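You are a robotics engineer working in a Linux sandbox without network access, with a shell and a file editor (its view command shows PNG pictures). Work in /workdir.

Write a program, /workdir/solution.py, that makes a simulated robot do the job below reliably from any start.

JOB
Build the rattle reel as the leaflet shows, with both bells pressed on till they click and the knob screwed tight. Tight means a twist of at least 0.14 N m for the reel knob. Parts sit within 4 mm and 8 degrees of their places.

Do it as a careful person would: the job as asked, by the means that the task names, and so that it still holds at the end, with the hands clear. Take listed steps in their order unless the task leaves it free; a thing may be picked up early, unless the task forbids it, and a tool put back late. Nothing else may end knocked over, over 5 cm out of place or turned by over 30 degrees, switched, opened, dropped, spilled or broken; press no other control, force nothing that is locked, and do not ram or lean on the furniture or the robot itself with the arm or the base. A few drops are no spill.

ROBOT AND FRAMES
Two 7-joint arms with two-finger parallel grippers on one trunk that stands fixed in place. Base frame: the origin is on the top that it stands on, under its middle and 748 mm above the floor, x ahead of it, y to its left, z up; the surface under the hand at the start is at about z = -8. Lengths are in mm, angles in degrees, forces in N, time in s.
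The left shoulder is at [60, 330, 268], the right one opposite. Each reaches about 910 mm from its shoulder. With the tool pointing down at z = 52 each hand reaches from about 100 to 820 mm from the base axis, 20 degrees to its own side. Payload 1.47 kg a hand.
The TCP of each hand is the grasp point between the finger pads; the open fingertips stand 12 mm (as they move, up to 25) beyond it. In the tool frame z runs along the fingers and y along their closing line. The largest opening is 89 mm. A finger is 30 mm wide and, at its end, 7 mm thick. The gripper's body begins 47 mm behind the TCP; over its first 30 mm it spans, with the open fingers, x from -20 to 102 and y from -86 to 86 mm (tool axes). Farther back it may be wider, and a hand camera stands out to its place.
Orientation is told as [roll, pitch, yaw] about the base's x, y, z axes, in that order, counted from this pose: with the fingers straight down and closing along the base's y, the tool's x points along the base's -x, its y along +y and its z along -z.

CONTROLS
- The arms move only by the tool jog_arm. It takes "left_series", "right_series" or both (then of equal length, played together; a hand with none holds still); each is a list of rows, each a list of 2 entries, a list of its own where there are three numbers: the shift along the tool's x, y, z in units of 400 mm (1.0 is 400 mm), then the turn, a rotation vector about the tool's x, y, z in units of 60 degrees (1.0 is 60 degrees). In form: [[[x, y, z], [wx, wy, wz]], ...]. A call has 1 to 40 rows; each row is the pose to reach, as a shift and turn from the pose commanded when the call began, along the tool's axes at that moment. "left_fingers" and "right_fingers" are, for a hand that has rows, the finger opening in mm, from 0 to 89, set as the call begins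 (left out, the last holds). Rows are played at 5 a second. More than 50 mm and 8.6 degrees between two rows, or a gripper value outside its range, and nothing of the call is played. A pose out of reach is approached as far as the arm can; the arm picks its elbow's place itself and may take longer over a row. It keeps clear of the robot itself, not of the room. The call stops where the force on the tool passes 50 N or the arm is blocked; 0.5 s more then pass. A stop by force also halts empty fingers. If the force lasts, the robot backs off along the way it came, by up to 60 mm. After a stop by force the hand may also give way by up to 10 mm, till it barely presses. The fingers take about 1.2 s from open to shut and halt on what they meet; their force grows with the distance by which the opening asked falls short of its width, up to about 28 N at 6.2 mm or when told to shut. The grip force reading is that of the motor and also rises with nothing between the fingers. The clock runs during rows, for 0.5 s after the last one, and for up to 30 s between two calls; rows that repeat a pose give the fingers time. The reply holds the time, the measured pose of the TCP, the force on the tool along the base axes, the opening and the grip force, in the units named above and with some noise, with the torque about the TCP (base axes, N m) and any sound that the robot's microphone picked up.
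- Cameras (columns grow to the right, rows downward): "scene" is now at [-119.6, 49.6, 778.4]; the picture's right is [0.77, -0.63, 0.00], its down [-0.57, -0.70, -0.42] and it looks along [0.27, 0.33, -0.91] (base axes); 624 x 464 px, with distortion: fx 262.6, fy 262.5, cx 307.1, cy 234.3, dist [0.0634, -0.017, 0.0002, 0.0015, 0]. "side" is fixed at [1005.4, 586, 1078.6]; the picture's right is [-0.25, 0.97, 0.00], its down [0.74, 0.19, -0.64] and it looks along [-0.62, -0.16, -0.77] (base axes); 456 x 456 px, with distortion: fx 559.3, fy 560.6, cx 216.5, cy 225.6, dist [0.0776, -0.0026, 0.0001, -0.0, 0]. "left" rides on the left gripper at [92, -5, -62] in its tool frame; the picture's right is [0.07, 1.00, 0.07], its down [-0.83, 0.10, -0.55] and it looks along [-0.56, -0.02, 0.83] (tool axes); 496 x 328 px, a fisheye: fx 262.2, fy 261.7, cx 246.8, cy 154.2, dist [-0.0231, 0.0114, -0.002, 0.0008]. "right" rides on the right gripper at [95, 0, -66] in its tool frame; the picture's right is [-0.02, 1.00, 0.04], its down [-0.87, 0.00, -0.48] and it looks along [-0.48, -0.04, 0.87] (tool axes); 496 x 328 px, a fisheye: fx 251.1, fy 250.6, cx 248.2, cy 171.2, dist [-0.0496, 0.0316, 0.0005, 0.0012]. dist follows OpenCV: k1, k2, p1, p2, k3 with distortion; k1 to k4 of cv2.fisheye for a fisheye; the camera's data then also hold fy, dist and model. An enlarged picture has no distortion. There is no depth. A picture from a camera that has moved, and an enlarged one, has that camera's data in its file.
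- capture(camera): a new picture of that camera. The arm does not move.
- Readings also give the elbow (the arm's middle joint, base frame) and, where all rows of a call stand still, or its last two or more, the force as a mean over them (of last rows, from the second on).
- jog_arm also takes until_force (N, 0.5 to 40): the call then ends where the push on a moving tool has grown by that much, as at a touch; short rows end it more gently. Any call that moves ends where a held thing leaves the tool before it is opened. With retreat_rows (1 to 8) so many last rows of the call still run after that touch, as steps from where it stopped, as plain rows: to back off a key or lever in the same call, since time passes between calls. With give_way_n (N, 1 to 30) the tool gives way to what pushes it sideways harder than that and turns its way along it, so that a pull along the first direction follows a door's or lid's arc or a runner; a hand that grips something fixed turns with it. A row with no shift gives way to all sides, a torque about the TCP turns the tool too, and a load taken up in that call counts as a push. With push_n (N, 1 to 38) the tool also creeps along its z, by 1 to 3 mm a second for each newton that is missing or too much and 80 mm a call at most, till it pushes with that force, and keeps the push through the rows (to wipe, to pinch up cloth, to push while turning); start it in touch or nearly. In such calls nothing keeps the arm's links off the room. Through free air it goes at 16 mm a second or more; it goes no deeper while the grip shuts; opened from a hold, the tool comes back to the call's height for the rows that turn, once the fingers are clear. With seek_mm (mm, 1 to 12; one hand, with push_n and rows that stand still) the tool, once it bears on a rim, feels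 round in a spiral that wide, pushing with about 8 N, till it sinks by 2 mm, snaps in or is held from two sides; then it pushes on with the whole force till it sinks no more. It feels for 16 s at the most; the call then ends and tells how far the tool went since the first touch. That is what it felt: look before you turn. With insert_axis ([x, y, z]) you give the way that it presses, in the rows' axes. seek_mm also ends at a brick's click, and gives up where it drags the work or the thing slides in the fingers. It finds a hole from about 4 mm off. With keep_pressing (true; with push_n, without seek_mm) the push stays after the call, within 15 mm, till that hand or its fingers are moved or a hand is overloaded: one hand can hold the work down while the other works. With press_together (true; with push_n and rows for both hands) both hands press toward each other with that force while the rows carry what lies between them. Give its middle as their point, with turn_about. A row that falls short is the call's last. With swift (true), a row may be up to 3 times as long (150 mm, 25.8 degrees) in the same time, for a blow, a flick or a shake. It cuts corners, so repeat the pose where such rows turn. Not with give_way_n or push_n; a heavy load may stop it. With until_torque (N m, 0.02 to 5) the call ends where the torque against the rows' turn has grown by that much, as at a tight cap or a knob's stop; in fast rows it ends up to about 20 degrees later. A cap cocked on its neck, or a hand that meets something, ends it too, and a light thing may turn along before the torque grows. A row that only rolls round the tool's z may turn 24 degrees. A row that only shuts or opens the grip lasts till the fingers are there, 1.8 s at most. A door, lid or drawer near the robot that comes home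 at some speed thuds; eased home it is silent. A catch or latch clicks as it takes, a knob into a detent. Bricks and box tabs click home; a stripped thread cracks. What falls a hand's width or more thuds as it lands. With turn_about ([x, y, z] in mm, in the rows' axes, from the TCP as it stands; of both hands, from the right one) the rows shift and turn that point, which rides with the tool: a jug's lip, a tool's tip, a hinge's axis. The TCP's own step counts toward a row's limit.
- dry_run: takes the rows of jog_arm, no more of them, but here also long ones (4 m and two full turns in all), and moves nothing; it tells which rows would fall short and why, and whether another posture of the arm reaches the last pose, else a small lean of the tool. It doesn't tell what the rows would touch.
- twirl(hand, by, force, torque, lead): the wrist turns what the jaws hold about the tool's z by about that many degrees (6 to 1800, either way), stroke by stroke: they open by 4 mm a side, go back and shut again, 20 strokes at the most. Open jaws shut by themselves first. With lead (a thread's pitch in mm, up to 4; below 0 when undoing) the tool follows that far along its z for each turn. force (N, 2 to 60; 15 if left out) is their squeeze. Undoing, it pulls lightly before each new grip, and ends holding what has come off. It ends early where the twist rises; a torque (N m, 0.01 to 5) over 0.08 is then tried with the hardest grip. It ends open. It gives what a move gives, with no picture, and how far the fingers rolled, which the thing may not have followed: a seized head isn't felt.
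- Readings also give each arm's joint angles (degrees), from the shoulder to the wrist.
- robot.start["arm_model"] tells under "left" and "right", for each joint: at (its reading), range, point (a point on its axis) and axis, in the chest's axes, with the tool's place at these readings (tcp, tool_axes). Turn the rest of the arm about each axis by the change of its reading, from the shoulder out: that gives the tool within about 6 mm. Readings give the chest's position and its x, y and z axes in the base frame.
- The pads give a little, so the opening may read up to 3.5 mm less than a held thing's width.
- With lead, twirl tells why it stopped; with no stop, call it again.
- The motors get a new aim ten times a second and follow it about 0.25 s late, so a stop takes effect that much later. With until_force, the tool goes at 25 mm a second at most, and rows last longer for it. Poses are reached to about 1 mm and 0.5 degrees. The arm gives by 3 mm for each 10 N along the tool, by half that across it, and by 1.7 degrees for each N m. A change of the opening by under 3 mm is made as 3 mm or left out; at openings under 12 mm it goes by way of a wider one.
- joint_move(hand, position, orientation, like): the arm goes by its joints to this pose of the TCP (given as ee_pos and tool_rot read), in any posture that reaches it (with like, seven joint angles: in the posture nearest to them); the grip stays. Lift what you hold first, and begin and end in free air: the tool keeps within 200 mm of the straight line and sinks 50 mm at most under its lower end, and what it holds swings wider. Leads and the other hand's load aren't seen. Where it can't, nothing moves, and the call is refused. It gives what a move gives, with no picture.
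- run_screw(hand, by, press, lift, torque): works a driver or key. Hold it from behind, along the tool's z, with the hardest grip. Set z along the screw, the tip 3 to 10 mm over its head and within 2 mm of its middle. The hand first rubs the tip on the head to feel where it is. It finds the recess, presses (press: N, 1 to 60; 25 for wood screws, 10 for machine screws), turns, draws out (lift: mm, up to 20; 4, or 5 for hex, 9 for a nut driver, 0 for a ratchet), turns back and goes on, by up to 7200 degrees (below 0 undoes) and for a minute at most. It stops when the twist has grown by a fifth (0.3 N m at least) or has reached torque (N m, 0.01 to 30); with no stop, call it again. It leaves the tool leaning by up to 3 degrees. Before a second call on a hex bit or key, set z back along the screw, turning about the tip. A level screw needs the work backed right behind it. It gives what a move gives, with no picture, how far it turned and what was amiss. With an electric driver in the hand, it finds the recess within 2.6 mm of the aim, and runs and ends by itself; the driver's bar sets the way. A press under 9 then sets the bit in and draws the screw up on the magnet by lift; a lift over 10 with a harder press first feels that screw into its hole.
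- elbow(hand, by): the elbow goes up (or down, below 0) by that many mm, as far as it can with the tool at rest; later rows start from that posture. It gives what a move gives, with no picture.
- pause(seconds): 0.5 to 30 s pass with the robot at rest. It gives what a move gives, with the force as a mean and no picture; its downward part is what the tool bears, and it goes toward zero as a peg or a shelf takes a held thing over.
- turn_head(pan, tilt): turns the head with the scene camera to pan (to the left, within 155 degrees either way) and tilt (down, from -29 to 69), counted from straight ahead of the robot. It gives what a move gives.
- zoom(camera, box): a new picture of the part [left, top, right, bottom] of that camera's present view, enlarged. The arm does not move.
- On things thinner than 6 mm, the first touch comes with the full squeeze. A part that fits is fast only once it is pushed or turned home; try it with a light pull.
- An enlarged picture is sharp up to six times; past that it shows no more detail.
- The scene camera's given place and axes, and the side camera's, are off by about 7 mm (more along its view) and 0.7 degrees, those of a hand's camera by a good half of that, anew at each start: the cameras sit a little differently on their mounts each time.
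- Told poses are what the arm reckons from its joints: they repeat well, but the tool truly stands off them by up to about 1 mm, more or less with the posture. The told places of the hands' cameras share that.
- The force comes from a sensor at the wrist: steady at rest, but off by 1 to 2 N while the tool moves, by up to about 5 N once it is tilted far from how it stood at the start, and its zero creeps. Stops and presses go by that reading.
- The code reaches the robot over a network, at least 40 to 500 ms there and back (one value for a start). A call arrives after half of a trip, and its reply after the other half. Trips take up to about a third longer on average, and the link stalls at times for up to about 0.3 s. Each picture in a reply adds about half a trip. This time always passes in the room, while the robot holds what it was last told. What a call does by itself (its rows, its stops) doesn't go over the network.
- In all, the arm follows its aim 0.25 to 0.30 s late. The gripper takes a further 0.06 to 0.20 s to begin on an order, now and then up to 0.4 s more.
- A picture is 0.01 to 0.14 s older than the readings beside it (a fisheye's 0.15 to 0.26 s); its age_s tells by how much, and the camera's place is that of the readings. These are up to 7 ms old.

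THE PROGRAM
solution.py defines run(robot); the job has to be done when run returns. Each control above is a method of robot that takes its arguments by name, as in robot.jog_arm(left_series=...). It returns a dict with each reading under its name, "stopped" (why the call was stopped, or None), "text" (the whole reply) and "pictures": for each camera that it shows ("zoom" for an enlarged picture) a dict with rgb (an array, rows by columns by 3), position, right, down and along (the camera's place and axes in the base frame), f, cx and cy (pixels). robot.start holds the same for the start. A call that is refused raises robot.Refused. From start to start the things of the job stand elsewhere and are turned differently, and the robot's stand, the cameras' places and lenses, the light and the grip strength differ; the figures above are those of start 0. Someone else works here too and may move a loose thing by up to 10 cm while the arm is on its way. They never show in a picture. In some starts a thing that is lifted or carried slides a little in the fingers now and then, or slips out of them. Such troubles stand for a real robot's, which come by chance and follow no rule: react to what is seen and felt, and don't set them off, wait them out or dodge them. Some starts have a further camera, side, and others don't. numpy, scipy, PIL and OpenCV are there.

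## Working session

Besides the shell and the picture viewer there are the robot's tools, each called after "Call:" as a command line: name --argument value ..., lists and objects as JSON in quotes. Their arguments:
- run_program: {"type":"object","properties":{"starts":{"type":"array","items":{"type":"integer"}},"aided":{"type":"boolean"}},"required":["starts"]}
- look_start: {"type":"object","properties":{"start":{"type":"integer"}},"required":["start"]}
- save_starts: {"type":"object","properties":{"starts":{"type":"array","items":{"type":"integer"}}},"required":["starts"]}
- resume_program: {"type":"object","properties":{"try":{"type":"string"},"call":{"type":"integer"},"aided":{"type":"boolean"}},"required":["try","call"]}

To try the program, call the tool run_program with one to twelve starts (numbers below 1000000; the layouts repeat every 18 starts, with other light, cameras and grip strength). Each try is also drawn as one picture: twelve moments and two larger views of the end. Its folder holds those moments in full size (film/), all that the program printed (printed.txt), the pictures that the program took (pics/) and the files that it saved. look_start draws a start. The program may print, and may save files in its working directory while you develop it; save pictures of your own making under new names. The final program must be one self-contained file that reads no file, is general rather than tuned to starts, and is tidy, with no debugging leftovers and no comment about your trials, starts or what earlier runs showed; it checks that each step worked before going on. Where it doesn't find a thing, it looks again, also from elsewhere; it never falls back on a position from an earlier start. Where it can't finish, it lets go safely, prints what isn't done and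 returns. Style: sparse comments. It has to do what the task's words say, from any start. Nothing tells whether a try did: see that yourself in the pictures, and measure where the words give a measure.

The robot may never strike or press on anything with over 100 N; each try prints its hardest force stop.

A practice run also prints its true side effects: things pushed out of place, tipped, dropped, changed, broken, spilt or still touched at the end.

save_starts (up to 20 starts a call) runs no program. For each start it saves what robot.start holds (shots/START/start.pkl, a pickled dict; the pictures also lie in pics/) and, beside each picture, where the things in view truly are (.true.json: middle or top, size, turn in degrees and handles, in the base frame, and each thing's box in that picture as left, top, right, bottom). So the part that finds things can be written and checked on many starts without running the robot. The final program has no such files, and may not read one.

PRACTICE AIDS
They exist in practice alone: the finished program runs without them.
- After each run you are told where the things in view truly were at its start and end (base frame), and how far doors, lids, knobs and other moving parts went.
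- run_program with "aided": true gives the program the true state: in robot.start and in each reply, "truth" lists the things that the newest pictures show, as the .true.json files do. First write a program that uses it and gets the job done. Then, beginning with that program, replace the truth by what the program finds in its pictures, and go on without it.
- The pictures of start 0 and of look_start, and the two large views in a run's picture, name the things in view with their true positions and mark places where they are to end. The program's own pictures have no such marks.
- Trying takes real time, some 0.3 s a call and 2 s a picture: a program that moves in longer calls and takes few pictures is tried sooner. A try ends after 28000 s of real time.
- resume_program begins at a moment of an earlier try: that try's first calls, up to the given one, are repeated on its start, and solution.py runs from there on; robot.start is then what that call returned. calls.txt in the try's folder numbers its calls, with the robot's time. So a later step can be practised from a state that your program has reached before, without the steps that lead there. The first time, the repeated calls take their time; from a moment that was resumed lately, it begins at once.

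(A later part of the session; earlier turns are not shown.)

```bash
cd /workdir && sed -n 1,235p src/80_job.py; cat exp/devlog.py
```

```text
# ---------------------------------------------------------------- planning a move

FINGER_HALF, GAPE = 15.3, 9

# Holds on an upright part: the tool's lean, the height on the part's axis of the fingertips' edge, and the
# axis's place along that edge. A leaning tool lets the axle pass the palm.
HOLDS = {SPACER: [(38, 3.6, -12), (0, 2, 0)], PEGGED: [(38, 16, -11), (0, 15, 0)], BELL: [(0, 9, 0)],
         RUNG: [(0, 28, 0)], COVER: [(0, 12, 0)], KNOB: [(0, 7, 0)], PLATE: [(0, 96, 0), (20, 102, -4)]}

# The height at which a part first meets what it goes onto, and how far back and up the hand stays to see that.
ENTRY = {SPACER: 126.3, PEGGED: 126.3, BELL: 48, RUNG: 52, COVER: 126.3, KNOB: 126.3}
STAND_OFF = {PLATE: (30, 0), SPACER: (50, 25), PEGGED: (110, 30), BELL: (0, 15), RUNG: (0, 15), COVER: (70, 90), KNOB: (10, 40)}


class Plan:
    """Which hand takes which part, and how. With `places` the part is to be laid at one of them, else fitted."""

    def __init__(self, cost=np.inf, hand=None, part=None, hold=None, posture=None):
        self.cost, self.hand, self.part, self.hold, self.posture, self.places = cost, hand, part, hold, posture, None


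def cheapest(plans):
    return min(plans, key=lambda plan: plan.cost, default=Plan())


class Planner:
    def __init__(self, sight):
        self.sight, self.room = sight, sight.room

    def tip(self, shape):
        return finger_tip(WIDTH[shape] * self.room.size)

    def raised(self, tool, shape, floor):
        """The tool, lifted if need be so that the fingertips clear the floor or the disc."""
        floor += 0.7 + 10 * (shape in DISCS)
        return tool + Z * max(0, floor - min(tool([x, 0, self.tip(shape)])[2] for x in (-FINGER_HALF, FINGER_HALF)))

    def fit_holds(self, shape):
        """Tool poses in the frame of an upright part."""
        return [Pose(Z * height * self.room.size - R @ [across, 0, self.tip(shape)], R)
                for lean, height, across in HOLDS[shape] for R in (leaning(yaw, lean) for yaw in range(0, 360, 15))]

    def stand_holds(self, part):
        """Holds that lean one way, so that the part turns toward upright as they come to lean the other way."""
        holds, tilt = [], part.pose.tilt
        point = part.pose(Z * self.room.size * (WAIST[part.shape] + (2 if next_tilt(part) else -3)))
        height = point[2] - self.room.foot(part) - 1
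        leans = (tilt - next_tilt(part)) * np.array([0.6, 0.53, 0.68, -0.32, -0.38, -0.45])
        for lean, yaw in itertools.product(leans, range(0, 360, 30) if tilt > 170 else [heading(part.pose.axis)]):
            cos, sin, _ = compass(abs(lean))
            across = min(4, height / sin - FINGER_HALF)
            depth = min(6, (height - (FINGER_HALF + across) * sin) / cos)
            R = leaning(yaw + 180 * (lean > 0), lean)
            holds.append(part.pose.inv @ Pose(point - R @ [np.sign(lean) * across, 0, self.tip(part.shape) - depth], R))
        return holds

    def shunt_holds(self, part, leans, offsets, skews=()):
        """Holds that will do for shifting the part as it lies: off the fingers' middle, and a bell also a little askew."""
        point, floor = part.pose(Z * self.room.size * WAIST[part.shape]), self.room.foot(part)
        step = {0: 20, 180: 20, 90: 90, 94: 90}.get(resting_tilt(part), 180)
        yaws = heading(part.pose.axis) + np.r_[0:360:step, skews * (part.shape is BELL)]
        return [part.pose.inv @ self.raised(Pose(point - R @ [across, 0, self.tip(part.shape) - 8], R), part.shape, floor)
                for R in (leaning(yaw, lean) for lean in leans for yaw in yaws) for across in offsets]

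    def seats(self, shape):
        """The free places for a part of this shape, each in every way round that fits."""
        size, sight = self.room.size, self.sight
        base = sight.plate.pose
        if shape in (BELL, RUNG, COVER):
            base = sight.fitted(PEGGED)[0].pose @ Pose(-Z * SEAT[PEGGED] * size)
        places = [base @ Pose(np.array([x, y, SEAT[shape]]) * size) for x, y in {BELL: STUDS, RUNG: PEGS}.get(shape, [(0, 0)])]
        if shape is COVER:
            places = [sight.plate.pose @ Pose(Z * SEAT[COVER] * size)]
        return [Pose(place.p, turn(Z * (base.yaw + yaw))) for place in places for yaw in range(0, 360, shape.period or 15)
                if all(norm(place.p - part.pose.p) > 10 for part in sight.fitted(shape))]

    def bare_spots(self, part, count):
        """Roomy places near the part and the middle, between things that are known to stand on the table."""
        room, sight = self.room, self.sight
        bare = cv2.distanceTransform(np.uint8(sight.cells < 0.25), cv2.DIST_L2, 3).clip(0, 99) * CELL
        spots = np.insert(sight.places, 2, room.table + 5, -1)[::3, ::3].reshape(-1, 3)
        gap = np.min([bare[::3, ::3].ravel(), *room.distances(spots, [part])], 0) - max(part.shape.radius, 30)
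        worth = np.minimum(gap, 70) - norm(spots - part.pose.p) / 12 - norm(spots - [330, 0, 0]) / 6
        corners = room.feet + sight.stands + [leaflet([x, 0, 0]) for leaflet in room.leaflets[:1] for x in (-150, 150)]
        worth[(gap < 10) | (Delaunay(np.array(corners)[:, :2]).find_simplex(spots[:, :2]) < 0)], chosen = -np.inf, []
        while len(chosen) < count and worth.max() > -np.inf:
            chosen.append(room.spot(spots[worth.argmax()]))
            worth[norm(spots - chosen[-1]) < 90] = -np.inf
        return [room.spot(room.middle(part))] + chosen

    def pick_track(self, part, hold):
        tool = part.pose @ hold
        return [tool + 75 * Z, tool + 35 * Z, tool]

    def lay_track(self, shape, place, hold):
        from_above = Pose(R=turn(Z * -heading(hold.axis) * (abs(place.axis[2]) < 0.9)))
        tool = self.raised(place @ from_above @ hold, shape, self.room.table)
        return [tool + 75 * Z, tool + 35 * Z, tool]

    def fit_track(self, shape, seat, hold):
        """Where the tool looks from, where it stands over the seat, and where it lets go."""
        tool, top = seat @ hold, self.sight.plate.pose(Z * PLATE.height * self.room.size)
        over = tool + Z * (top[2] - seat.p[2])
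        back, up = STAND_OFF[shape]
        if shape in (SPACER, PEGGED) and hold.axis[2] < -0.95:
            tool += Z * max(0, top[2] - tool.p[2] - 44)
        return [over + (up * Z - back * compass(tool.yaw)), over + 10 * Z, tool]

    def rate_places(self, hand, part, places, holds, track):
        """Costs and first postures, by hold and place."""
        tracks = [track(part.shape, place, hold) for hold in holds for place in places]
        keys = np.array([np.r_[t[0].p, t[-1].p, 50 * t[0].R.ravel()] for t in tracks]).round()
        _, first, again = np.unique(keys + 0.0, axis=0, return_index=True, return_inverse=True)
        cost, q = hand.appraise([tracks[i] for i in first], self.room.width(part.shape, holds[0]) + GAPE, skip=[part])
        fall = [t[-1](hold.inv.p)[2] - place.p[2] for t, (hold, place) in zip(tracks, itertools.product(holds, places))]
        again = again.reshape(len(holds), -1)
        return cost[again] + 0.2 * np.reshape(fall, again.shape), q[again]

    def plan(self, part, holds, places, track, extra=0):
        plans, widths = [], [self.room.width(part.shape, hold) for hold in holds]
        for hand, width in itertools.product(self.sight.rig.hands, set(widths)):
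            alike = [hold for hold, w in zip(holds, widths) if w == width]
            cost, q = hand.appraise([self.pick_track(part, hold) for hold in alike], width + GAPE)
            usable = np.flatnonzero(cost < np.inf)
            if len(usable):
                then, ends = self.rate_places(hand, part, places, [alike[i] for i in usable], track)
                cost[usable] += hand.effort(q[usable]) + (then + extra + hand.effort(ends, q[usable, None])).min(1)
                best = cost.argmin()
                plans.append(Plan(cost[best] + 2 * (width != widths[0]), hand, part, alike[best], q[best]))
        return cheapest(plans)

    def plan_fit(self, part):
        return self.plan(part, self.fit_holds(part.shape), self.seats(part.shape), self.fit_track)

    def awkwardness(self, shapes):
        """The cost of the hardest free seat for these shapes."""
        worst = 0
        for shape in shapes:
            seats = self.seats(shape)
            cost = [self.rate_places(hand, Part(shape, Pose()), seats, self.fit_holds(shape), self.fit_track)[0]
                    for hand in self.sight.rig.hands]
            worst = max(worst, np.min(cost, (0, 1)).reshape(-1, 360 // (shape.period or 15)).min(1).max())
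        return worst

    def better_stand(self, shapes, now):
        """A small shift of the plate over bare table that makes these seats easier, if there is one."""
        room, sight = self.room, self.sight
        stands, options = sight.plate.pose, [(now - 2, None)]
        board = stands((grid(1, 0.2) + Z / 2) * PLATE.board * room.size)
        for shift in 38 * compass(np.arange(0, 360, 30)):
            if all(gap.min() > 10 for gap in room.distances(board + shift, sight.fitted())):
                sight.move_plate(stands + shift)
                options.append((self.awkwardness(shapes), shift))
        sight.move_plate(stands)
        return min(options, key=lambda option: option[0])[1]

    def plan_stand(self, part):
        spot, tilt = self.room.spot(self.room.middle(part)), next_tilt(part)
        places = part.shape.rests(tilt, spot, self.room.size) if tilt else every_way(Pose(spot))
        return self.plan(part, self.stand_holds(part), places, self.lay_track)

    def plan_move(self, part, holds, tilt):
        """Lays the part at this tilt where the next move comes easy."""
        lies, places, outlook = part.pose, [], []
        for spot in self.bare_spots(part, 4):
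            for part.pose in part.shape.rests(tilt, spot, self.room.size)[::3] if tilt else [Pose(spot)]:
                ways = [part.pose] if tilt % 180 else every_way(part.pose)
                places += ways
                outlook += [(self.plan_stand(part).cost + 6) if tilt else self.plan_fit(part).cost] * len(ways)
        part.pose = lies
        plan = self.plan(part, holds, places, self.lay_track, np.add(outlook, 4))
        plan.places = dict(zip(places, outlook))
        return plan


def next_tilt(part):
    """A part on its head goes onto its side before it is stood up."""
    return min(TILTS[part.shape], key=lambda tilt: abs(tilt - 90)) * (part.pose.tilt > 115)


def every_way(pose):
    return [pose @ Pose(R=turn(Z * yaw)) for yaw in range(0, 360, 20)]


# ---------------------------------------------------------------- the job

EASY = 11
PITCH, TIGHT = 1.25, 0.22


class Job:
    def __init__(self, robot):
        self.rig = Rig(robot)
        self.room, self.sight = self.rig.room, Sight(self.rig)
        self.planner = Planner(self.sight)
        self.clear = {hand: 400 for hand in self.rig.hands}
        self.made_room, self.reopened = False, False

    def rise(self, hand):
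        """Goes straight up to where the hand last was clear of things."""
        if hand in self.clear:
            hand.shift(Z * max(0, self.clear.pop(hand) - hand.aim.p[2]), 30)

    def pick(self, plan):
        hand, part = plan.hand, plan.part
        planned = part.pose @ plan.hold
        hand.travel(plan.posture)
        hand.shunned.append(plan.posture)
        hand.fingers(self.room.width(part.shape, plan.hold) + GAPE)
        self.sight.inspect(hand, part)
        if part.pose.tilt < 45:
            turns = [part.pose @ Pose(R=turn(Z * yaw)) for yaw in range(0, 360, part.shape.period or 1)]
            part.pose = min(turns, key=lambda pose: abs(wrap((pose @ plan.hold).yaw - planned.yaw)))
        high, _, tool = self.planner.pick_track(part, plan.hold)
        if norm(rotvec(tool.R @ planned.R.T)) > 12 or hand.appraise([[tool]], hand.opening)[0][0] == np.inf:
            raise Trouble(f'the {part.shape.name} lies otherwise than it seemed')
        self.clear[hand] = high.p[2]
        if not hand.lower(tool):
            raise Trouble(f'the hand stopped short of the {part.shape.name}')
        hand.fingers(0)
        hand.load, hand.grip, hand.shown = part, hand.pose.inv @ part.pose, None
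        hand.grip += -Y * hand.grip(Z * WAIST[part.shape])[1]
        hand.check_load()
        hand.shunned.pop()
        self.sight.watch_load(hand)
        self.rise(hand)

    def carry(self, hand, places, track, extra=0):
        """Takes the load toward the handiest place; returns which."""
        (cost,), (q,) = self.planner.rate_places(hand, hand.load, places, [hand.grip.inv], track)
        best = hand.visit(cost + hand.effort(q) + np.minimum(extra, 50), q)
        if best is None:
            raise NoWay(f'the {hand.load.shape.name} cannot be brought there')
        self.clear[hand] = hand.pose.p[2]
        return best
# ---- dev instrumentation
import pickle,time
np.set_printoptions(precision=2,suppress=True,linewidth=200)
LOG=[];OUT=open('out.txt','w');RIG=[None]
def say(*a):
    print(f"[{RIG[0].state['t']:.0f}]" if RIG[0] else '',*a,file=OUT,flush=True)
_call=Rig.call
def call(self,name,**k):
    RIG[0]=self
    try:r=_call(self,name,**k)
    except Trouble as e:say('REFUSED',str(e)[-50:],*([np.round(self.state[k['hand']+'_joint angles']),np.round(k['like']),np.round(self.state[k['hand']+'_ee_pos']),np.round(k['position'])] if 'like' in k else []));raise
    self.n=getattr(self,'n',0)+1
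    if self.n>1500:raise RuntimeError('too many calls')
    extra=[l for l in r['text'].split('\n') if not l.startswith(('t:','left','right','chest','head','stops so far'))]
    if name not in('zoom','capture') and(extra or r['stopped']):
        h=k.get('hand') or('left' if 'left_series' in k else 'right')
        say(f'  #{self.n}',name,{a:b for a,b in k.items() if 'series' not in a and a not in('position','orientation','like','insert_axis')},' | '.join(e.split(';')[0].replace('the force on the tool changed by as much as was asked','touch') for e in extra)[:260],r[h+'_ee_pos'],'F',r[h+'_wrist_force'],'T',r[h+'_torque'])
    return r
Rig.call=call
VIEWS=[];VF=open('views.pkl','wb')
class Rec:pass
def flush(n):
    for r in VIEWS[:len(VIEWS)-n]:
        if r.v is not None:
            v,r.v=r.v,None
            pickle.dump(dict(rgb=cv2.imencode('.jpg',v.rgb.astype(np.uint8),[1,96])[1],open=cv2.imencode('.png',np.uint8(v.open>0))[1],f=v.f,c=v.centre,cam=(v.camera.p,v.camera.R),tool=v.tool and(v.tool.p,v.tool.R),marks=r.marks,truth=r.truth),VF);VF.flush()
_vi=View.__init__
def vi(self,*a,**k):
    _vi(self,*a,**k);r=Rec();self.id=len(VIEWS);r.v=self;r.marks=self.marks=[];r.truth=RIG[0].state.get('truth')
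    flush(0 if VIEWS and VIEWS[-1].marks else 5);VIEWS.append(r)
View.__init__=vi
def dump():
    import resource
    flush(0);say('MB',resource.getrusage(resource.RUSAGE_SELF).ru_maxrss//1024)
_fi=Fit.__init__
def fi(self,shape,v,pose,size,*a,**k):
    _fi(self,shape,v,pose,size,*a,**k)
    v.marks.append((shape.name,v.project(self.pose(self.points*self.size)).astype(np.float32),self.support.astype(np.float32),self.score,self.pose.p,self.pose.R,size,pose.p,pose.R))
Fit.__init__=fi
import builtins
def print(*a,**k):
    if 'file' not in k:
        say('>>>',*a,'call',getattr(RIG[0],'n',0))
        import sys,traceback
        if sys.exc_info()[0] and not isinstance(sys.exc_info()[1],Trouble):say(traceback.format_exc())
    builtins.print(*a,**k)
def terr(shape,pose,R=np.eye(3)):
    room=RIG[0].room;c=pose(Z*shape.height*room.size/2)
    T=[t for t in VIEWS[-1].truth or[] if NAMES.get(t['name']) is shape]
    if not T:return ''
    t=min(T,key=lambda t:norm(c-t['centre']))
    return f" ERR{((c-t['centre'])@R).round(1)} y{wrap(pose.yaw-t['yaw'],shape.period or 360) if shape.period or t['tilt']>45 else 0:.0f} t{t['tilt']}"
NAMES={'reel wall plate':PLATE,'axle spacer':SPACER,'pegged disc':PEGGED,'reel rung':RUNG,'cover disc':COVER,'sleigh bell':BELL,'reel knob':KNOB}
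def from_truth(room,truth):
    for t in truth:
        c=np.array(t['centre'],float)
        if t['name']=='reel wall plate':room.size=t['size'][0]/170;room.table=t['foot_top_z'][0]
    for t in truth:
        c=np.array(t['centre'],float)
        if t['name'] in NAMES:
            s=NAMES[t['name']];R=turn(Z*t['yaw'])@turn(Y*t['tilt']);p=c-R[:,2]*s.height*room.size/2
            room.parts.append(Part(s,Pose(p,R)))
        if t['name']=='reel leaflet':
            room.leaflets.append(Pose(c*[1,1,0]+Z*room.table-compass(t['yaw']+90)*t['size'][1]/2,turn(Z*t['yaw'])))
def fmt(p):return f"{p.p.round(1)} yaw {p.yaw:.1f} tilt {angle(p.axis,Z):.1f}"
def wrapm(cls,name,before=None,after=None):
    f=getattr(cls,name,None)
    if f is None:return
    def g(self,*a,**k):
        if before:before(self,*a,**k)
        r=f(self,*a,**k)
        if after:after(self,r,*a,**k)
        return r
    setattr(cls,name,g)
def lean_of(p):return round(float(np.degrees(np.arcsin(p.R[2,0]))))
wrapm(Sight,'scan',after=lambda s,r,v:say('scan v',v[0].id,'; '.join(f"{p.shape.name[:4]}{s.room.middle(p)[:2].round()}t{p.pose.tilt:.0f} {p.merit:.2f}" for p in s.room.parts if not p.fitted)))
sc=lambda v:' '.join(f'{n[:2]}%.2f'%max(m[3] for m in v.marks if m[0]==n) for n in dict.fromkeys(m[0] for m in v.marks))
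wrapm(Sight,'inspect',before=lambda s,h,p,*a:setattr(s,'_b',s.room.middle(p)),after=lambda s,r,h,p,*a:say('inspect v',len(VIEWS)-1,p.shape.name,fmt(p.pose),'moved',(s.room.middle(p)-s._b)[:2].round(1),sc(VIEWS[-1]),terr(p.shape,p.pose)))
wrapm(Sight,'dismiss',before=lambda s,p:say('dismiss v',len(VIEWS)-1,p.shape.name,fmt(p.pose),sc(VIEWS[-1]),terr(p.shape,p.pose)))
wrapm(Sight,'lose_plate',before=lambda s:say('lose v',len(VIEWS)-1,[sc(v) for v in VIEWS[-6:]],terr(PLATE,s.plate.pose)))
wrapm(Sight,'calibrate',after=lambda s,r,h,g:say('calib',h.side,(h.mount(h.camera.p)-h.camera.p),rotvec(h.mount.R),'size %.4f table %.2f'%(s.room.size,s.room.table),fmt(s.plate.pose),'scene err',s.scene_error,terr(PLATE,s.plate.pose)))
wrapm(Sight,'watch_reel',after=lambda s,r,h,*a:say('reel v',r.id,fmt(s.plate.pose),sc(r),terr(PLATE,s.plate.pose),*[terr(PEGGED,p.pose) for p in s.fitted(PEGGED)]))
def _is(s,r,p,*a):
    v=VIEWS[-1];m=v.marks[-1];say('seated v',len(VIEWS)-1,p.shape.name,'%.2f dz %.1f'%(m[3],m[4][2]-m[7][2]),terr(p.shape,p.pose))
wrapm(Sight,'check_seat',after=_is)
def _wl(s,r,h,*a):
    v=VIEWS[-1].v;m=max(v.marks,key=lambda m:m[3]);c=h.load.shape.middle;was=v.tool@s._g
    say('load v',v.id,h.load.shape.name[:4],'shift',((Pose(m[4],m[5])(c)-was(c))@v.tool.R).round(1),'turn',(rotvec(m[5]@was.R.T)@v.tool.R).round(1),'%.2f'%m[3],h.opening,'prior',terr(h.load.shape,was,v.tool.R),'now' if h.grip is s._g else 'CHANGED now',terr(h.load.shape,v.tool@h.grip,v.tool.R))
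wrapm(Sight,'watch_load',before=lambda s,h,*a:setattr(s,'_g',h.grip),after=_wl)
wrapm(Job,'pick',before=lambda s,p:say('PICK',p.part.shape.name,'lay' if p.places else'fit',p.hand.side,'cost %.1f'%p.cost,'lean',lean_of(p.part.pose@p.hold),p.posture.round(),'call',s.rig.n))
wrapm(Job,'slide',after=lambda s,r,h,t,*a:say('slide',r,h.pose.p-t.p,'F',h.read('wrist_force'),'call',s.rig.n,h.joints.round()))
for _n in('press','screw','start_thread','stroke','true_up','tighten'):
    wrapm(Job,_n,after=lambda s,r,h,*a,_n=_n,**k:say(_n,r,h.pose.p,'F',h.read('wrist_force'),'T',h.read('torque'),'call',s.rig.n))
def _jm(h,r,a,q):
    if abs(h.joints-q).max()>10:say('POSTURE',q.round(),h.joints.round())
wrapm(Hand,'joint_move',after=_jm)
wrapm(Job,'roll',after=lambda s,r,h,d,*a,**k:say(f'   roll {d:.0f} {r}',h.pose.p,'F',h.force,'tw %.2f q7 %.0f op %.1f'%(h.twist,h.joints[6],h.opening)))
def shim(robot):
    if 'left' not in robot.start.get('pictures',{}) or 'right' not in robot.start['pictures']:
        R=[robot.capture(camera=c) for c in('left','right','scene')]
        robot.start['pictures']={c:r['pictures'][c] for c,r in zip(('left','right','scene'),R)}
        robot.start['truth']=R[2].get('truth')
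wrapm(Sight,'feel',after=lambda s,r,h,t:say('feel',t,r))
wrapm(Sight,'adjust',after=lambda s,r,*a:say('adjust',r[1].p,'%.4f'%r[2]))
wrapm(Sight,'seek',before=lambda s,p:say('seek',p.shape.name,fmt(p.pose)),after=lambda s,r,p:say('sought',[(s.room.middle(q).round(),round(q.pose.tilt),round(float(q.merit),2)) for q in s.loose(p.shape)],'TRUE',[(t['centre'],t['tilt']) for t in VIEWS[-1].truth or[] if NAMES.get(t['name']) is p.shape]))
wrapm(Sight,'search_reel',after=lambda s,r,p:say('search_reel v',len(VIEWS)-1))
def drops(plan,seed):
    """dev only: lets the k-th carried part of each shape fall somewhere on its way"""
    rng=np.random.default_rng(seed);f=Hand.joint_move;left=dict(plan)
    def g(h,a,q):
        sh=h.load and h.load.shape
        if sh in left:
            left[sh]-=1
            if left[sh]<0:
                del left[sh];f(h,a,a+rng.uniform(.15,1)*(q-a));say('DROP',sh.name,fmt(h.pose@h.grip),'call',h.rig.n)
                for o in(h.opening+12,0):h.rig.call('jog_arm',**{h.side+'_series':[[[0,0,0],[0,0,0]]],h.side+'_fingers':o})
                return
        f(h,a,q)
    Hand.joint_move=g
def _bear(h,r,f,spot):
    pass
wrapm(Hand,'bear',after=_bear)
def _sits(s,r,v,p):
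    m=v.marks[-1];say('   sits v',v.id,p.shape.name,'UNDER'*(p.shape is RUNG and bool(s.fitted(COVER))),p.pose.p.round(),r,'%.2f n %d dz %.1f'%(m[3],len(m[2]),m[4][2]-m[7][2]))
wrapm(Sight,'sits',after=_sits)
```

Call:
resume_program --try "043_start267" --call 375 --aided true

```text
start 267: the program ran to its end; ended at 1539 s after 408 calls; force stops 0; side effects: none; picture: runs/051_start267/film.png
truly, at the start (base frame, mm): reel wall plate middle [248.0, -8.0, 53.0], turned -89.0 degrees; axle spacer middle [343.0, 40.0, 0.0], turned 132.0 degrees; pegged disc middle [95.0, 200.0, 7.0], turned -28.0 degrees; reel rung middle [443.0, -183.0, 22.0], turned 56.0 degrees; reel rung middle [430.0, -108.0, 22.0], turned -36.0 degrees; reel rung middle [122.0, -62.0, 22.0], turned -19.0 degrees; reel rung middle [382.0, -10.0, 22.0], turned 118.0 degrees; cover disc middle [386.0, 248.0, 5.0], turned -21.0 degrees; sleigh bell middle [292.0, 101.0, 3.0], turned -36.0 degrees; sleigh bell middle [167.0, -179.0, 3.0], turned 64.0 degrees; reel knob middle [393.0, 75.0, 3.0], turned 164.0 degrees; reel leaflet middle [588.0, -80.0, 127.0], turned -91.0 degrees
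truly, at the end (base frame, mm): reel wall plate middle [247.0, -7.0, 53.0], turned -89.0 degrees; pegged disc middle [247.0, -7.0, 38.0], turned -97.0 degrees; reel rung middle [243.0, -45.0, 62.0], turned -24.0 degrees; reel rung middle [210.0, -2.0, 62.0], turned 39.0 degrees; reel rung middle [252.0, 31.0, 62.0], turned -163.0 degrees; reel rung middle [42.0, 43.0, 2.0], turned 22.0 degrees; cover disc middle [386.0, 248.0, 5.0], turned -21.0 degrees; sleigh bell middle [228.0, 18.0, 46.0], turned 16.0 degrees; sleigh bell middle [267.0, -32.0, 46.0], turned -28.0 degrees; reel knob middle [393.0, 75.0, 3.0], turned 164.0 degrees
Setback: the rung is not where it seemed to be
Setback: the rung is not where it seemed to be
Setback: no rung is to be seen
Setback: no rung is to be seen
Setback: no rung is to be seen
Setback: no rung is to be seen
Setback: no rung is to be seen
Setback: no rung is to be seen
Not done: rung, cover disc, knob
```

```bash
cd /workdir && cut -c1-230 runs/051_start267/out.txt | head -90
```

```text
[702] scan v 0 cove[394. 264.]t0 0.70; rung[277.  45.]t0 0.73; rung[436. -96.]t0 0.73; knob[399.  89.]t0 0.79; rung[265. -35.]t0 0.69; bell[250.  32.]t0 0.66
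[702] seeded [('wall plate', True), ('cover disc', False), ('rung', False), ('knob', False), ('spacer', True), ('pegged disc', True), ('bell', True), ('bell', True), ('rung', True), ('rung', True), ('rung', True)]
[738] POSTURE [ 58.   1.   0. 121.  -4.  62.  20.] [ 47.   1.  12. 121.  -4.  62.  20.]
[748] adjust [246.86  -7.29  -7.61] 0.9517
[762]   #35 jog_arm {'until_force': 3} stopped in row 14 (right hand): touch [246.7, -6.5, 137.2] F [0.1, 0.0, 0.6] T [-0.03, 0.05, 0.0]
[769] feel [246.92  -7.27 112.49] 112.84136013499784
[769] adjust [246.87  -7.34  -7.24] 0.9515
[769] calib right [-2.34  0.96 -2.79] [-0.16  0.48  0.19] size 0.9515 table -7.24 [246.9  -7.3  -7.2] yaw -89.3 tilt 0.0 scene err [-0.13 -0.34 -0.24]  ERR[-0.1 -0.3 -0.2] y-0 t0
[771] scan v 13 cove[384. 248.]t0 0.74; knob[391.  75.]t0 0.73; rung[ 428. -107.]t0 0.77
[775] reel v 16 [245.4  -7.5  -7.5] yaw -89.2 tilt 0.2 wa0.81 re0.58  ERR[-1.4 -0.4 -0.5] y-0 t0  ERR[-2.   0.3 -0.8] y0 t0
[775]    sits v 16 rung  [241. -44.  33.] True 0.79 n 116 dz -1.2
[775]    sits v 16 rung  [251.  31.  32.] True 0.84 n 151 dz -0.7
[775]    sits v 16 rung  [208.  -2.  33.] False 0.04 n 140 dz 0.0
[775] seated v 16 rung 0.04 dz 0.0  ERR[-1.1 -0.3 -0.5] y0 t0
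[778] reel v 17 [245.3  -5.7  -7.4] yaw -89.3 tilt 0.3 wa0.80 re0.64  ERR[-1.4  1.2 -0.4] y-0 t0  ERR[-1.9  1.9 -0.8] y-0 t0
[778]    sits v 17 rung  [208.   0.  33.] False 0.12 n 115 dz -0.1
[784] reel v 18 [245.9  -7.4  -6.9] yaw -89.6 tilt 0.3 wa0.75 re0.62  ERR[-1.  -0.2  0.1] y-1 t0  ERR[-1.5  0.4 -0.3] y-0 t0
[784]    sits v 18 rung  [209.  -1.  33.] False 0.06 n 116 dz 0.2
[788] reel v 19 [245.9  -8.3  -8.5] yaw -89.5 tilt 0.1 wa0.81 re0.61  ERR[-1.1 -1.3 -1.5] y-0 t0  ERR[-1.5 -0.6 -1.9] y-0 t0
[788]    sits v 19 rung  [209.  -2.  31.] False 0.06 n 119 dz 0.1
[788] dismiss v 19 rung [208.8  -2.2  31.4] yaw -98.2 tilt 0.3 wa0.81 re0.61 ru0.06  ERR[-33.2  42.   -1.8] y0 t0
[788] seek rung [208.8  -2.2  31.4] yaw -98.2 tilt 0.3
[790] scan v 20 cove[385. 248.]t0 0.67; knob[391.  75.]t0 0.78; rung[ 428. -107.]t0 0.77
[813] search_reel v 25
[813] sought [(array([ 428., -107.,   22.]), 0, 0.77)] TRUE [([242.0, -44.0, 62.0], 0), ([430.0, -108.0, 22.0], 0), ([253.0, 31.0, 62.0], 0), ([42.0, 43.0, 2.0], 90)]
[813] >>> Setback: the rung is not where it seemed to be call 62
[813] PICK rung fit right cost 2.3 lean 0 [ 31.   2.   0. 134.   0.  44.  61.] call 62
[822] POSTURE [ 31.   2.   0. 134.   0.  44.  61.] [ 45.   2. -13. 134.   0.  44.  61.]
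[823] inspect v 26 rung [ 429.7 -107.6   -7.2] yaw 0.0 tilt 0.0 moved [ 1.9 -0.4] ru0.85  ERR[-0.3  0.4 -0.4] y0 t0
[832] load v 27 rung shift [-0.3 -0.3  0.3] turn [-0. -0.  0.] 0.81 18.0 prior  ERR[-0.4 -0.4  0.4] y0 t0 now  ERR[-0.4 -0.4  0.4] y0 t0
[835] load v 28 rung shift [0.  0.  0.5] turn [ 0.1  0.1 -0. ] 0.76 18.0 prior  ERR[-0.3 -0.8  0.4] y0 t0 now  ERR[-0.3 -0.8  0.4] y0 t0
[835] reel v 29 [246.9  -7.   -7. ] yaw -89.4 tilt 0.1 wa0.76 re0.68  ERR[-0.1 -0.1  0.1] y-0 t0  ERR[-0.9  0.5 -0.6] y-0 t0
[851] slide True [ 0.06  0.42 -0.55] F [0.2 0.  1.3] call 83 [ 54.  -0.   0. 144.   0.  36.  18.]
[856] reel v 30 [246.2  -7.4  -7.2] yaw -89.3 tilt 0.0 wa0.75 re0.71  ERR[-0.8 -0.4 -0.1] y-0 t0  ERR[-1.   0.1 -0.9] y0 t0
[856]    sits v 30 rung  [284. -11.  32.] True 0.84 n 158 dz -0.1
[856]    sits v 30 bell  [266. -32.  32.] True 0.45 n 43 dz -0.2
[856]    sits v 30 bell  [226.  18.  32.] True 0.63 n 50 dz -0.3
[856]    sits v 30 rung  [241. -45.  33.] True 0.79 n 140 dz -0.6
[856]    sits v 30 rung  [250.  31.  32.] True 0.85 n 156 dz -0.5
[856] seated v 30 rung 0.85 dz -0.5  ERR[-1.2 -0.4 -0.9] y0 t0
[864] scan v 31 cove[386. 248.]t0 0.56; knob[391.  75.]t0 0.78
[873] scan v 34 cove[386. 248.]t0 0.56; knob[391.  75.]t0 0.78
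[881] scan v 37 cove[386. 248.]t0 0.56; knob[391.  75.]t0 0.78
[889] scan v 40 cove[395. 264.]t0 0.56; knob[401.  89.]t0 0.79; rung[312.  -0.]t0 0.59
[900] inspect v 46 rung [284.  -10.3  32.4] yaw 0.0 tilt 0.0 moved [-28.4  -9.9] ru0.85  ERR[-1.   0.7 -0.8] y0 t0
[900] PICK rung fit right cost 4.5 lean 0 [ 55. -10.   0. 140.   0.  50.  25.] call 112
[909] inspect v 47 rung [283.9 -11.1  32.4] yaw -0.0 tilt 0.0 moved [-0.1 -0.9] ru0.85  ERR[-1.1 -0.1 -0.8] y0 t0
[921] load v 48 rung shift [ 0.1 -0.3 -0.1] turn [-0.2  0.2  0. ] 0.78 18.0 prior  ERR[-0.1  0.1  0.8] y0 t0 now  ERR[-0.1  0.1  0.8] y0 t0
[926] load v 49 rung shift [-0.2 -0.3  0.2] turn [-0.   0.2 -0. ] 0.80 18.0 prior  ERR[-0.6 -0.4  0.6] y0 t0 now  ERR[-0.6 -0.4  0.6] y0 t0
[926] reel v 50 [246.4  -7.3  -7.1] yaw -89.3 tilt 0.1 wa0.77 re0.60  ERR[-0.5 -0.3 -0. ] y-0 t0  ERR[-0.9  0.1 -0.8] y-0 t0
[942] slide True [ 0.33  1.26 -1.11] F [0.7 0.2 1.9] call 138 [ 62.  -6.   3. 150.   1.  35.  27.]
[947] reel v 51 [246.6  -6.9  -7. ] yaw -89.3 tilt 0.1 wa0.77 re0.63  ERR[-0.3  0.1 -0. ] y-0 t0  ERR[-0.2  0.3 -0.6] y-0 t0
[947]    sits v 51 rung  [209.  -2.  33.] True 0.82 n 156 dz -1.1
[947]    sits v 51 rung  [285. -11.  32.] False 0.06 n 148 dz -0.3
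[947]    sits v 51 bell  [266. -32.  33.] True 0.52 n 70 dz -0.6
[947]    sits v 51 bell  [227.  18.  33.] True 0.46 n 56 dz -0.6
[947]    sits v 51 rung  [242. -44.  33.] True 0.81 n 146 dz -0.6
[947]    sits v 51 rung  [251.  31.  32.] True 0.86 n 137 dz -0.3
[947] seated v 51 rung 0.86 dz -0.3  ERR[-1.1 -0.1 -0.4] y0 t0
[951] reel v 52 [247.2  -8.2  -6.9] yaw -89.4 tilt 0.2 wa0.72 re0.60  ERR[ 0.2 -1.   0.2] y-0 t0  ERR[ 0.4 -0.6 -0.3] y0 t0
[951]    sits v 52 rung  [285. -12.  33.] False 0.06 n 118 dz 0.1
[958] reel v 53 [246.8  -7.1  -7.3] yaw -89.4 tilt 0.1 wa0.80 re0.67  ERR[-0.2 -0.1 -0.2] y-0 t0  ERR[ 0.1  0.3 -0.5] y-0 t0
[958]    sits v 53 rung  [285. -11.  33.] False 0.09 n 116 dz -0.0
[966] POSTURE [ 66.  -3.   3. 120. -16.  76. 134.] [ 48.  -3.  20. 120. -15.  76. 134.]
[966] POSTURE [ 66.  -3.   3. 120. -16.  76. 134.] [ 48.  -3.  20. 120. -15.  76. 134.]
[966] reel v 54 [246.3  -7.1  -7. ] yaw -89.2 tilt 0.1 wa0.79 re0.65  ERR[-0.6 -0.2  0.1] y-0 t0  ERR[-0.5  0.3 -0.3] y0 t0
[966]    sits v 54 rung  [284. -11.  33.] False 0.05 n 116 dz 0.2
[966] dismiss v 54 rung [284.3 -11.3  32.7] yaw 68.1 tilt 0.4 wa0.79 re0.65 ru0.05  ERR[41.4 33.6 -0.5] y0 t0
[966] seek rung [284.3 -11.3  32.7] yaw 68.1 tilt 0.4
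[968] scan v 55 cove[386. 246.]t0 0.74; knob[392.  74.]t0 0.72
[991] search_reel v 60
[991] sought [] TRUE [([243.0, -45.0, 62.0], 0), ([210.0, -2.0, 62.0], 0), ([252.0, 31.0, 62.0], 0), ([42.0, 43.0, 2.0], 90)]
[991] >>> Setback: the rung is not where it seemed to be call 160
[1002] scan v 61 cove[386. 246.]t0 0.74; knob[392.  74.]t0 0.72
[1010] scan v 64 cove[384. 248.]t0 0.72; knob[390.  75.]t0 0.82
[1015] scan v 67 cove[385. 247.]t0 0.75; knob[392.  75.]t0 0.75
[1022] POSTURE [-47.   1.  29.  86.  -9.  93.  34.] [-26.   1.   7.  86.  -9.  93.  33.]
[1025] scan v 70 cove[396. 264.]t0 0.55; knob[401.  89.]t0 0.80
[1036] scan v 76 cove[378. 247.]t0 0.68; knob[401.  89.]t0 0.80
[1062] search_reel v 81
[1076] scan v 82 cove[378. 247.]t0 0.68; knob[401.  89.]t0 0.80
[1083] scan v 85 cove[378. 247.]t0 0.68; knob[401.  89.]t0 0.80
[1091] scan v 88 cove[378. 247.]t0 0.68; knob[401.  89.]t0 0.80
[1091] >>> Setback: no rung is to be seen call 202
[1096] scan v 91 cove[385. 248.]t0 0.76; knob[391.  75.]t0 0.78
[1101] scan v 94 cove[384. 247.]t0 0.72; knob[391.  75.]t0 0.78
[1108] scan v 97 knob[392.  75.]t0 0.74; cove[384. 247.]t0 0.72
[1116] scan v 100 cove[396. 264.]t0 0.55; knob[401.  89.]t0 0.79
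[1126] scan v 106 cove[385. 248.]t0 0.70; knob[392.  75.]t0 0.69
[1150] search_reel v 111
```

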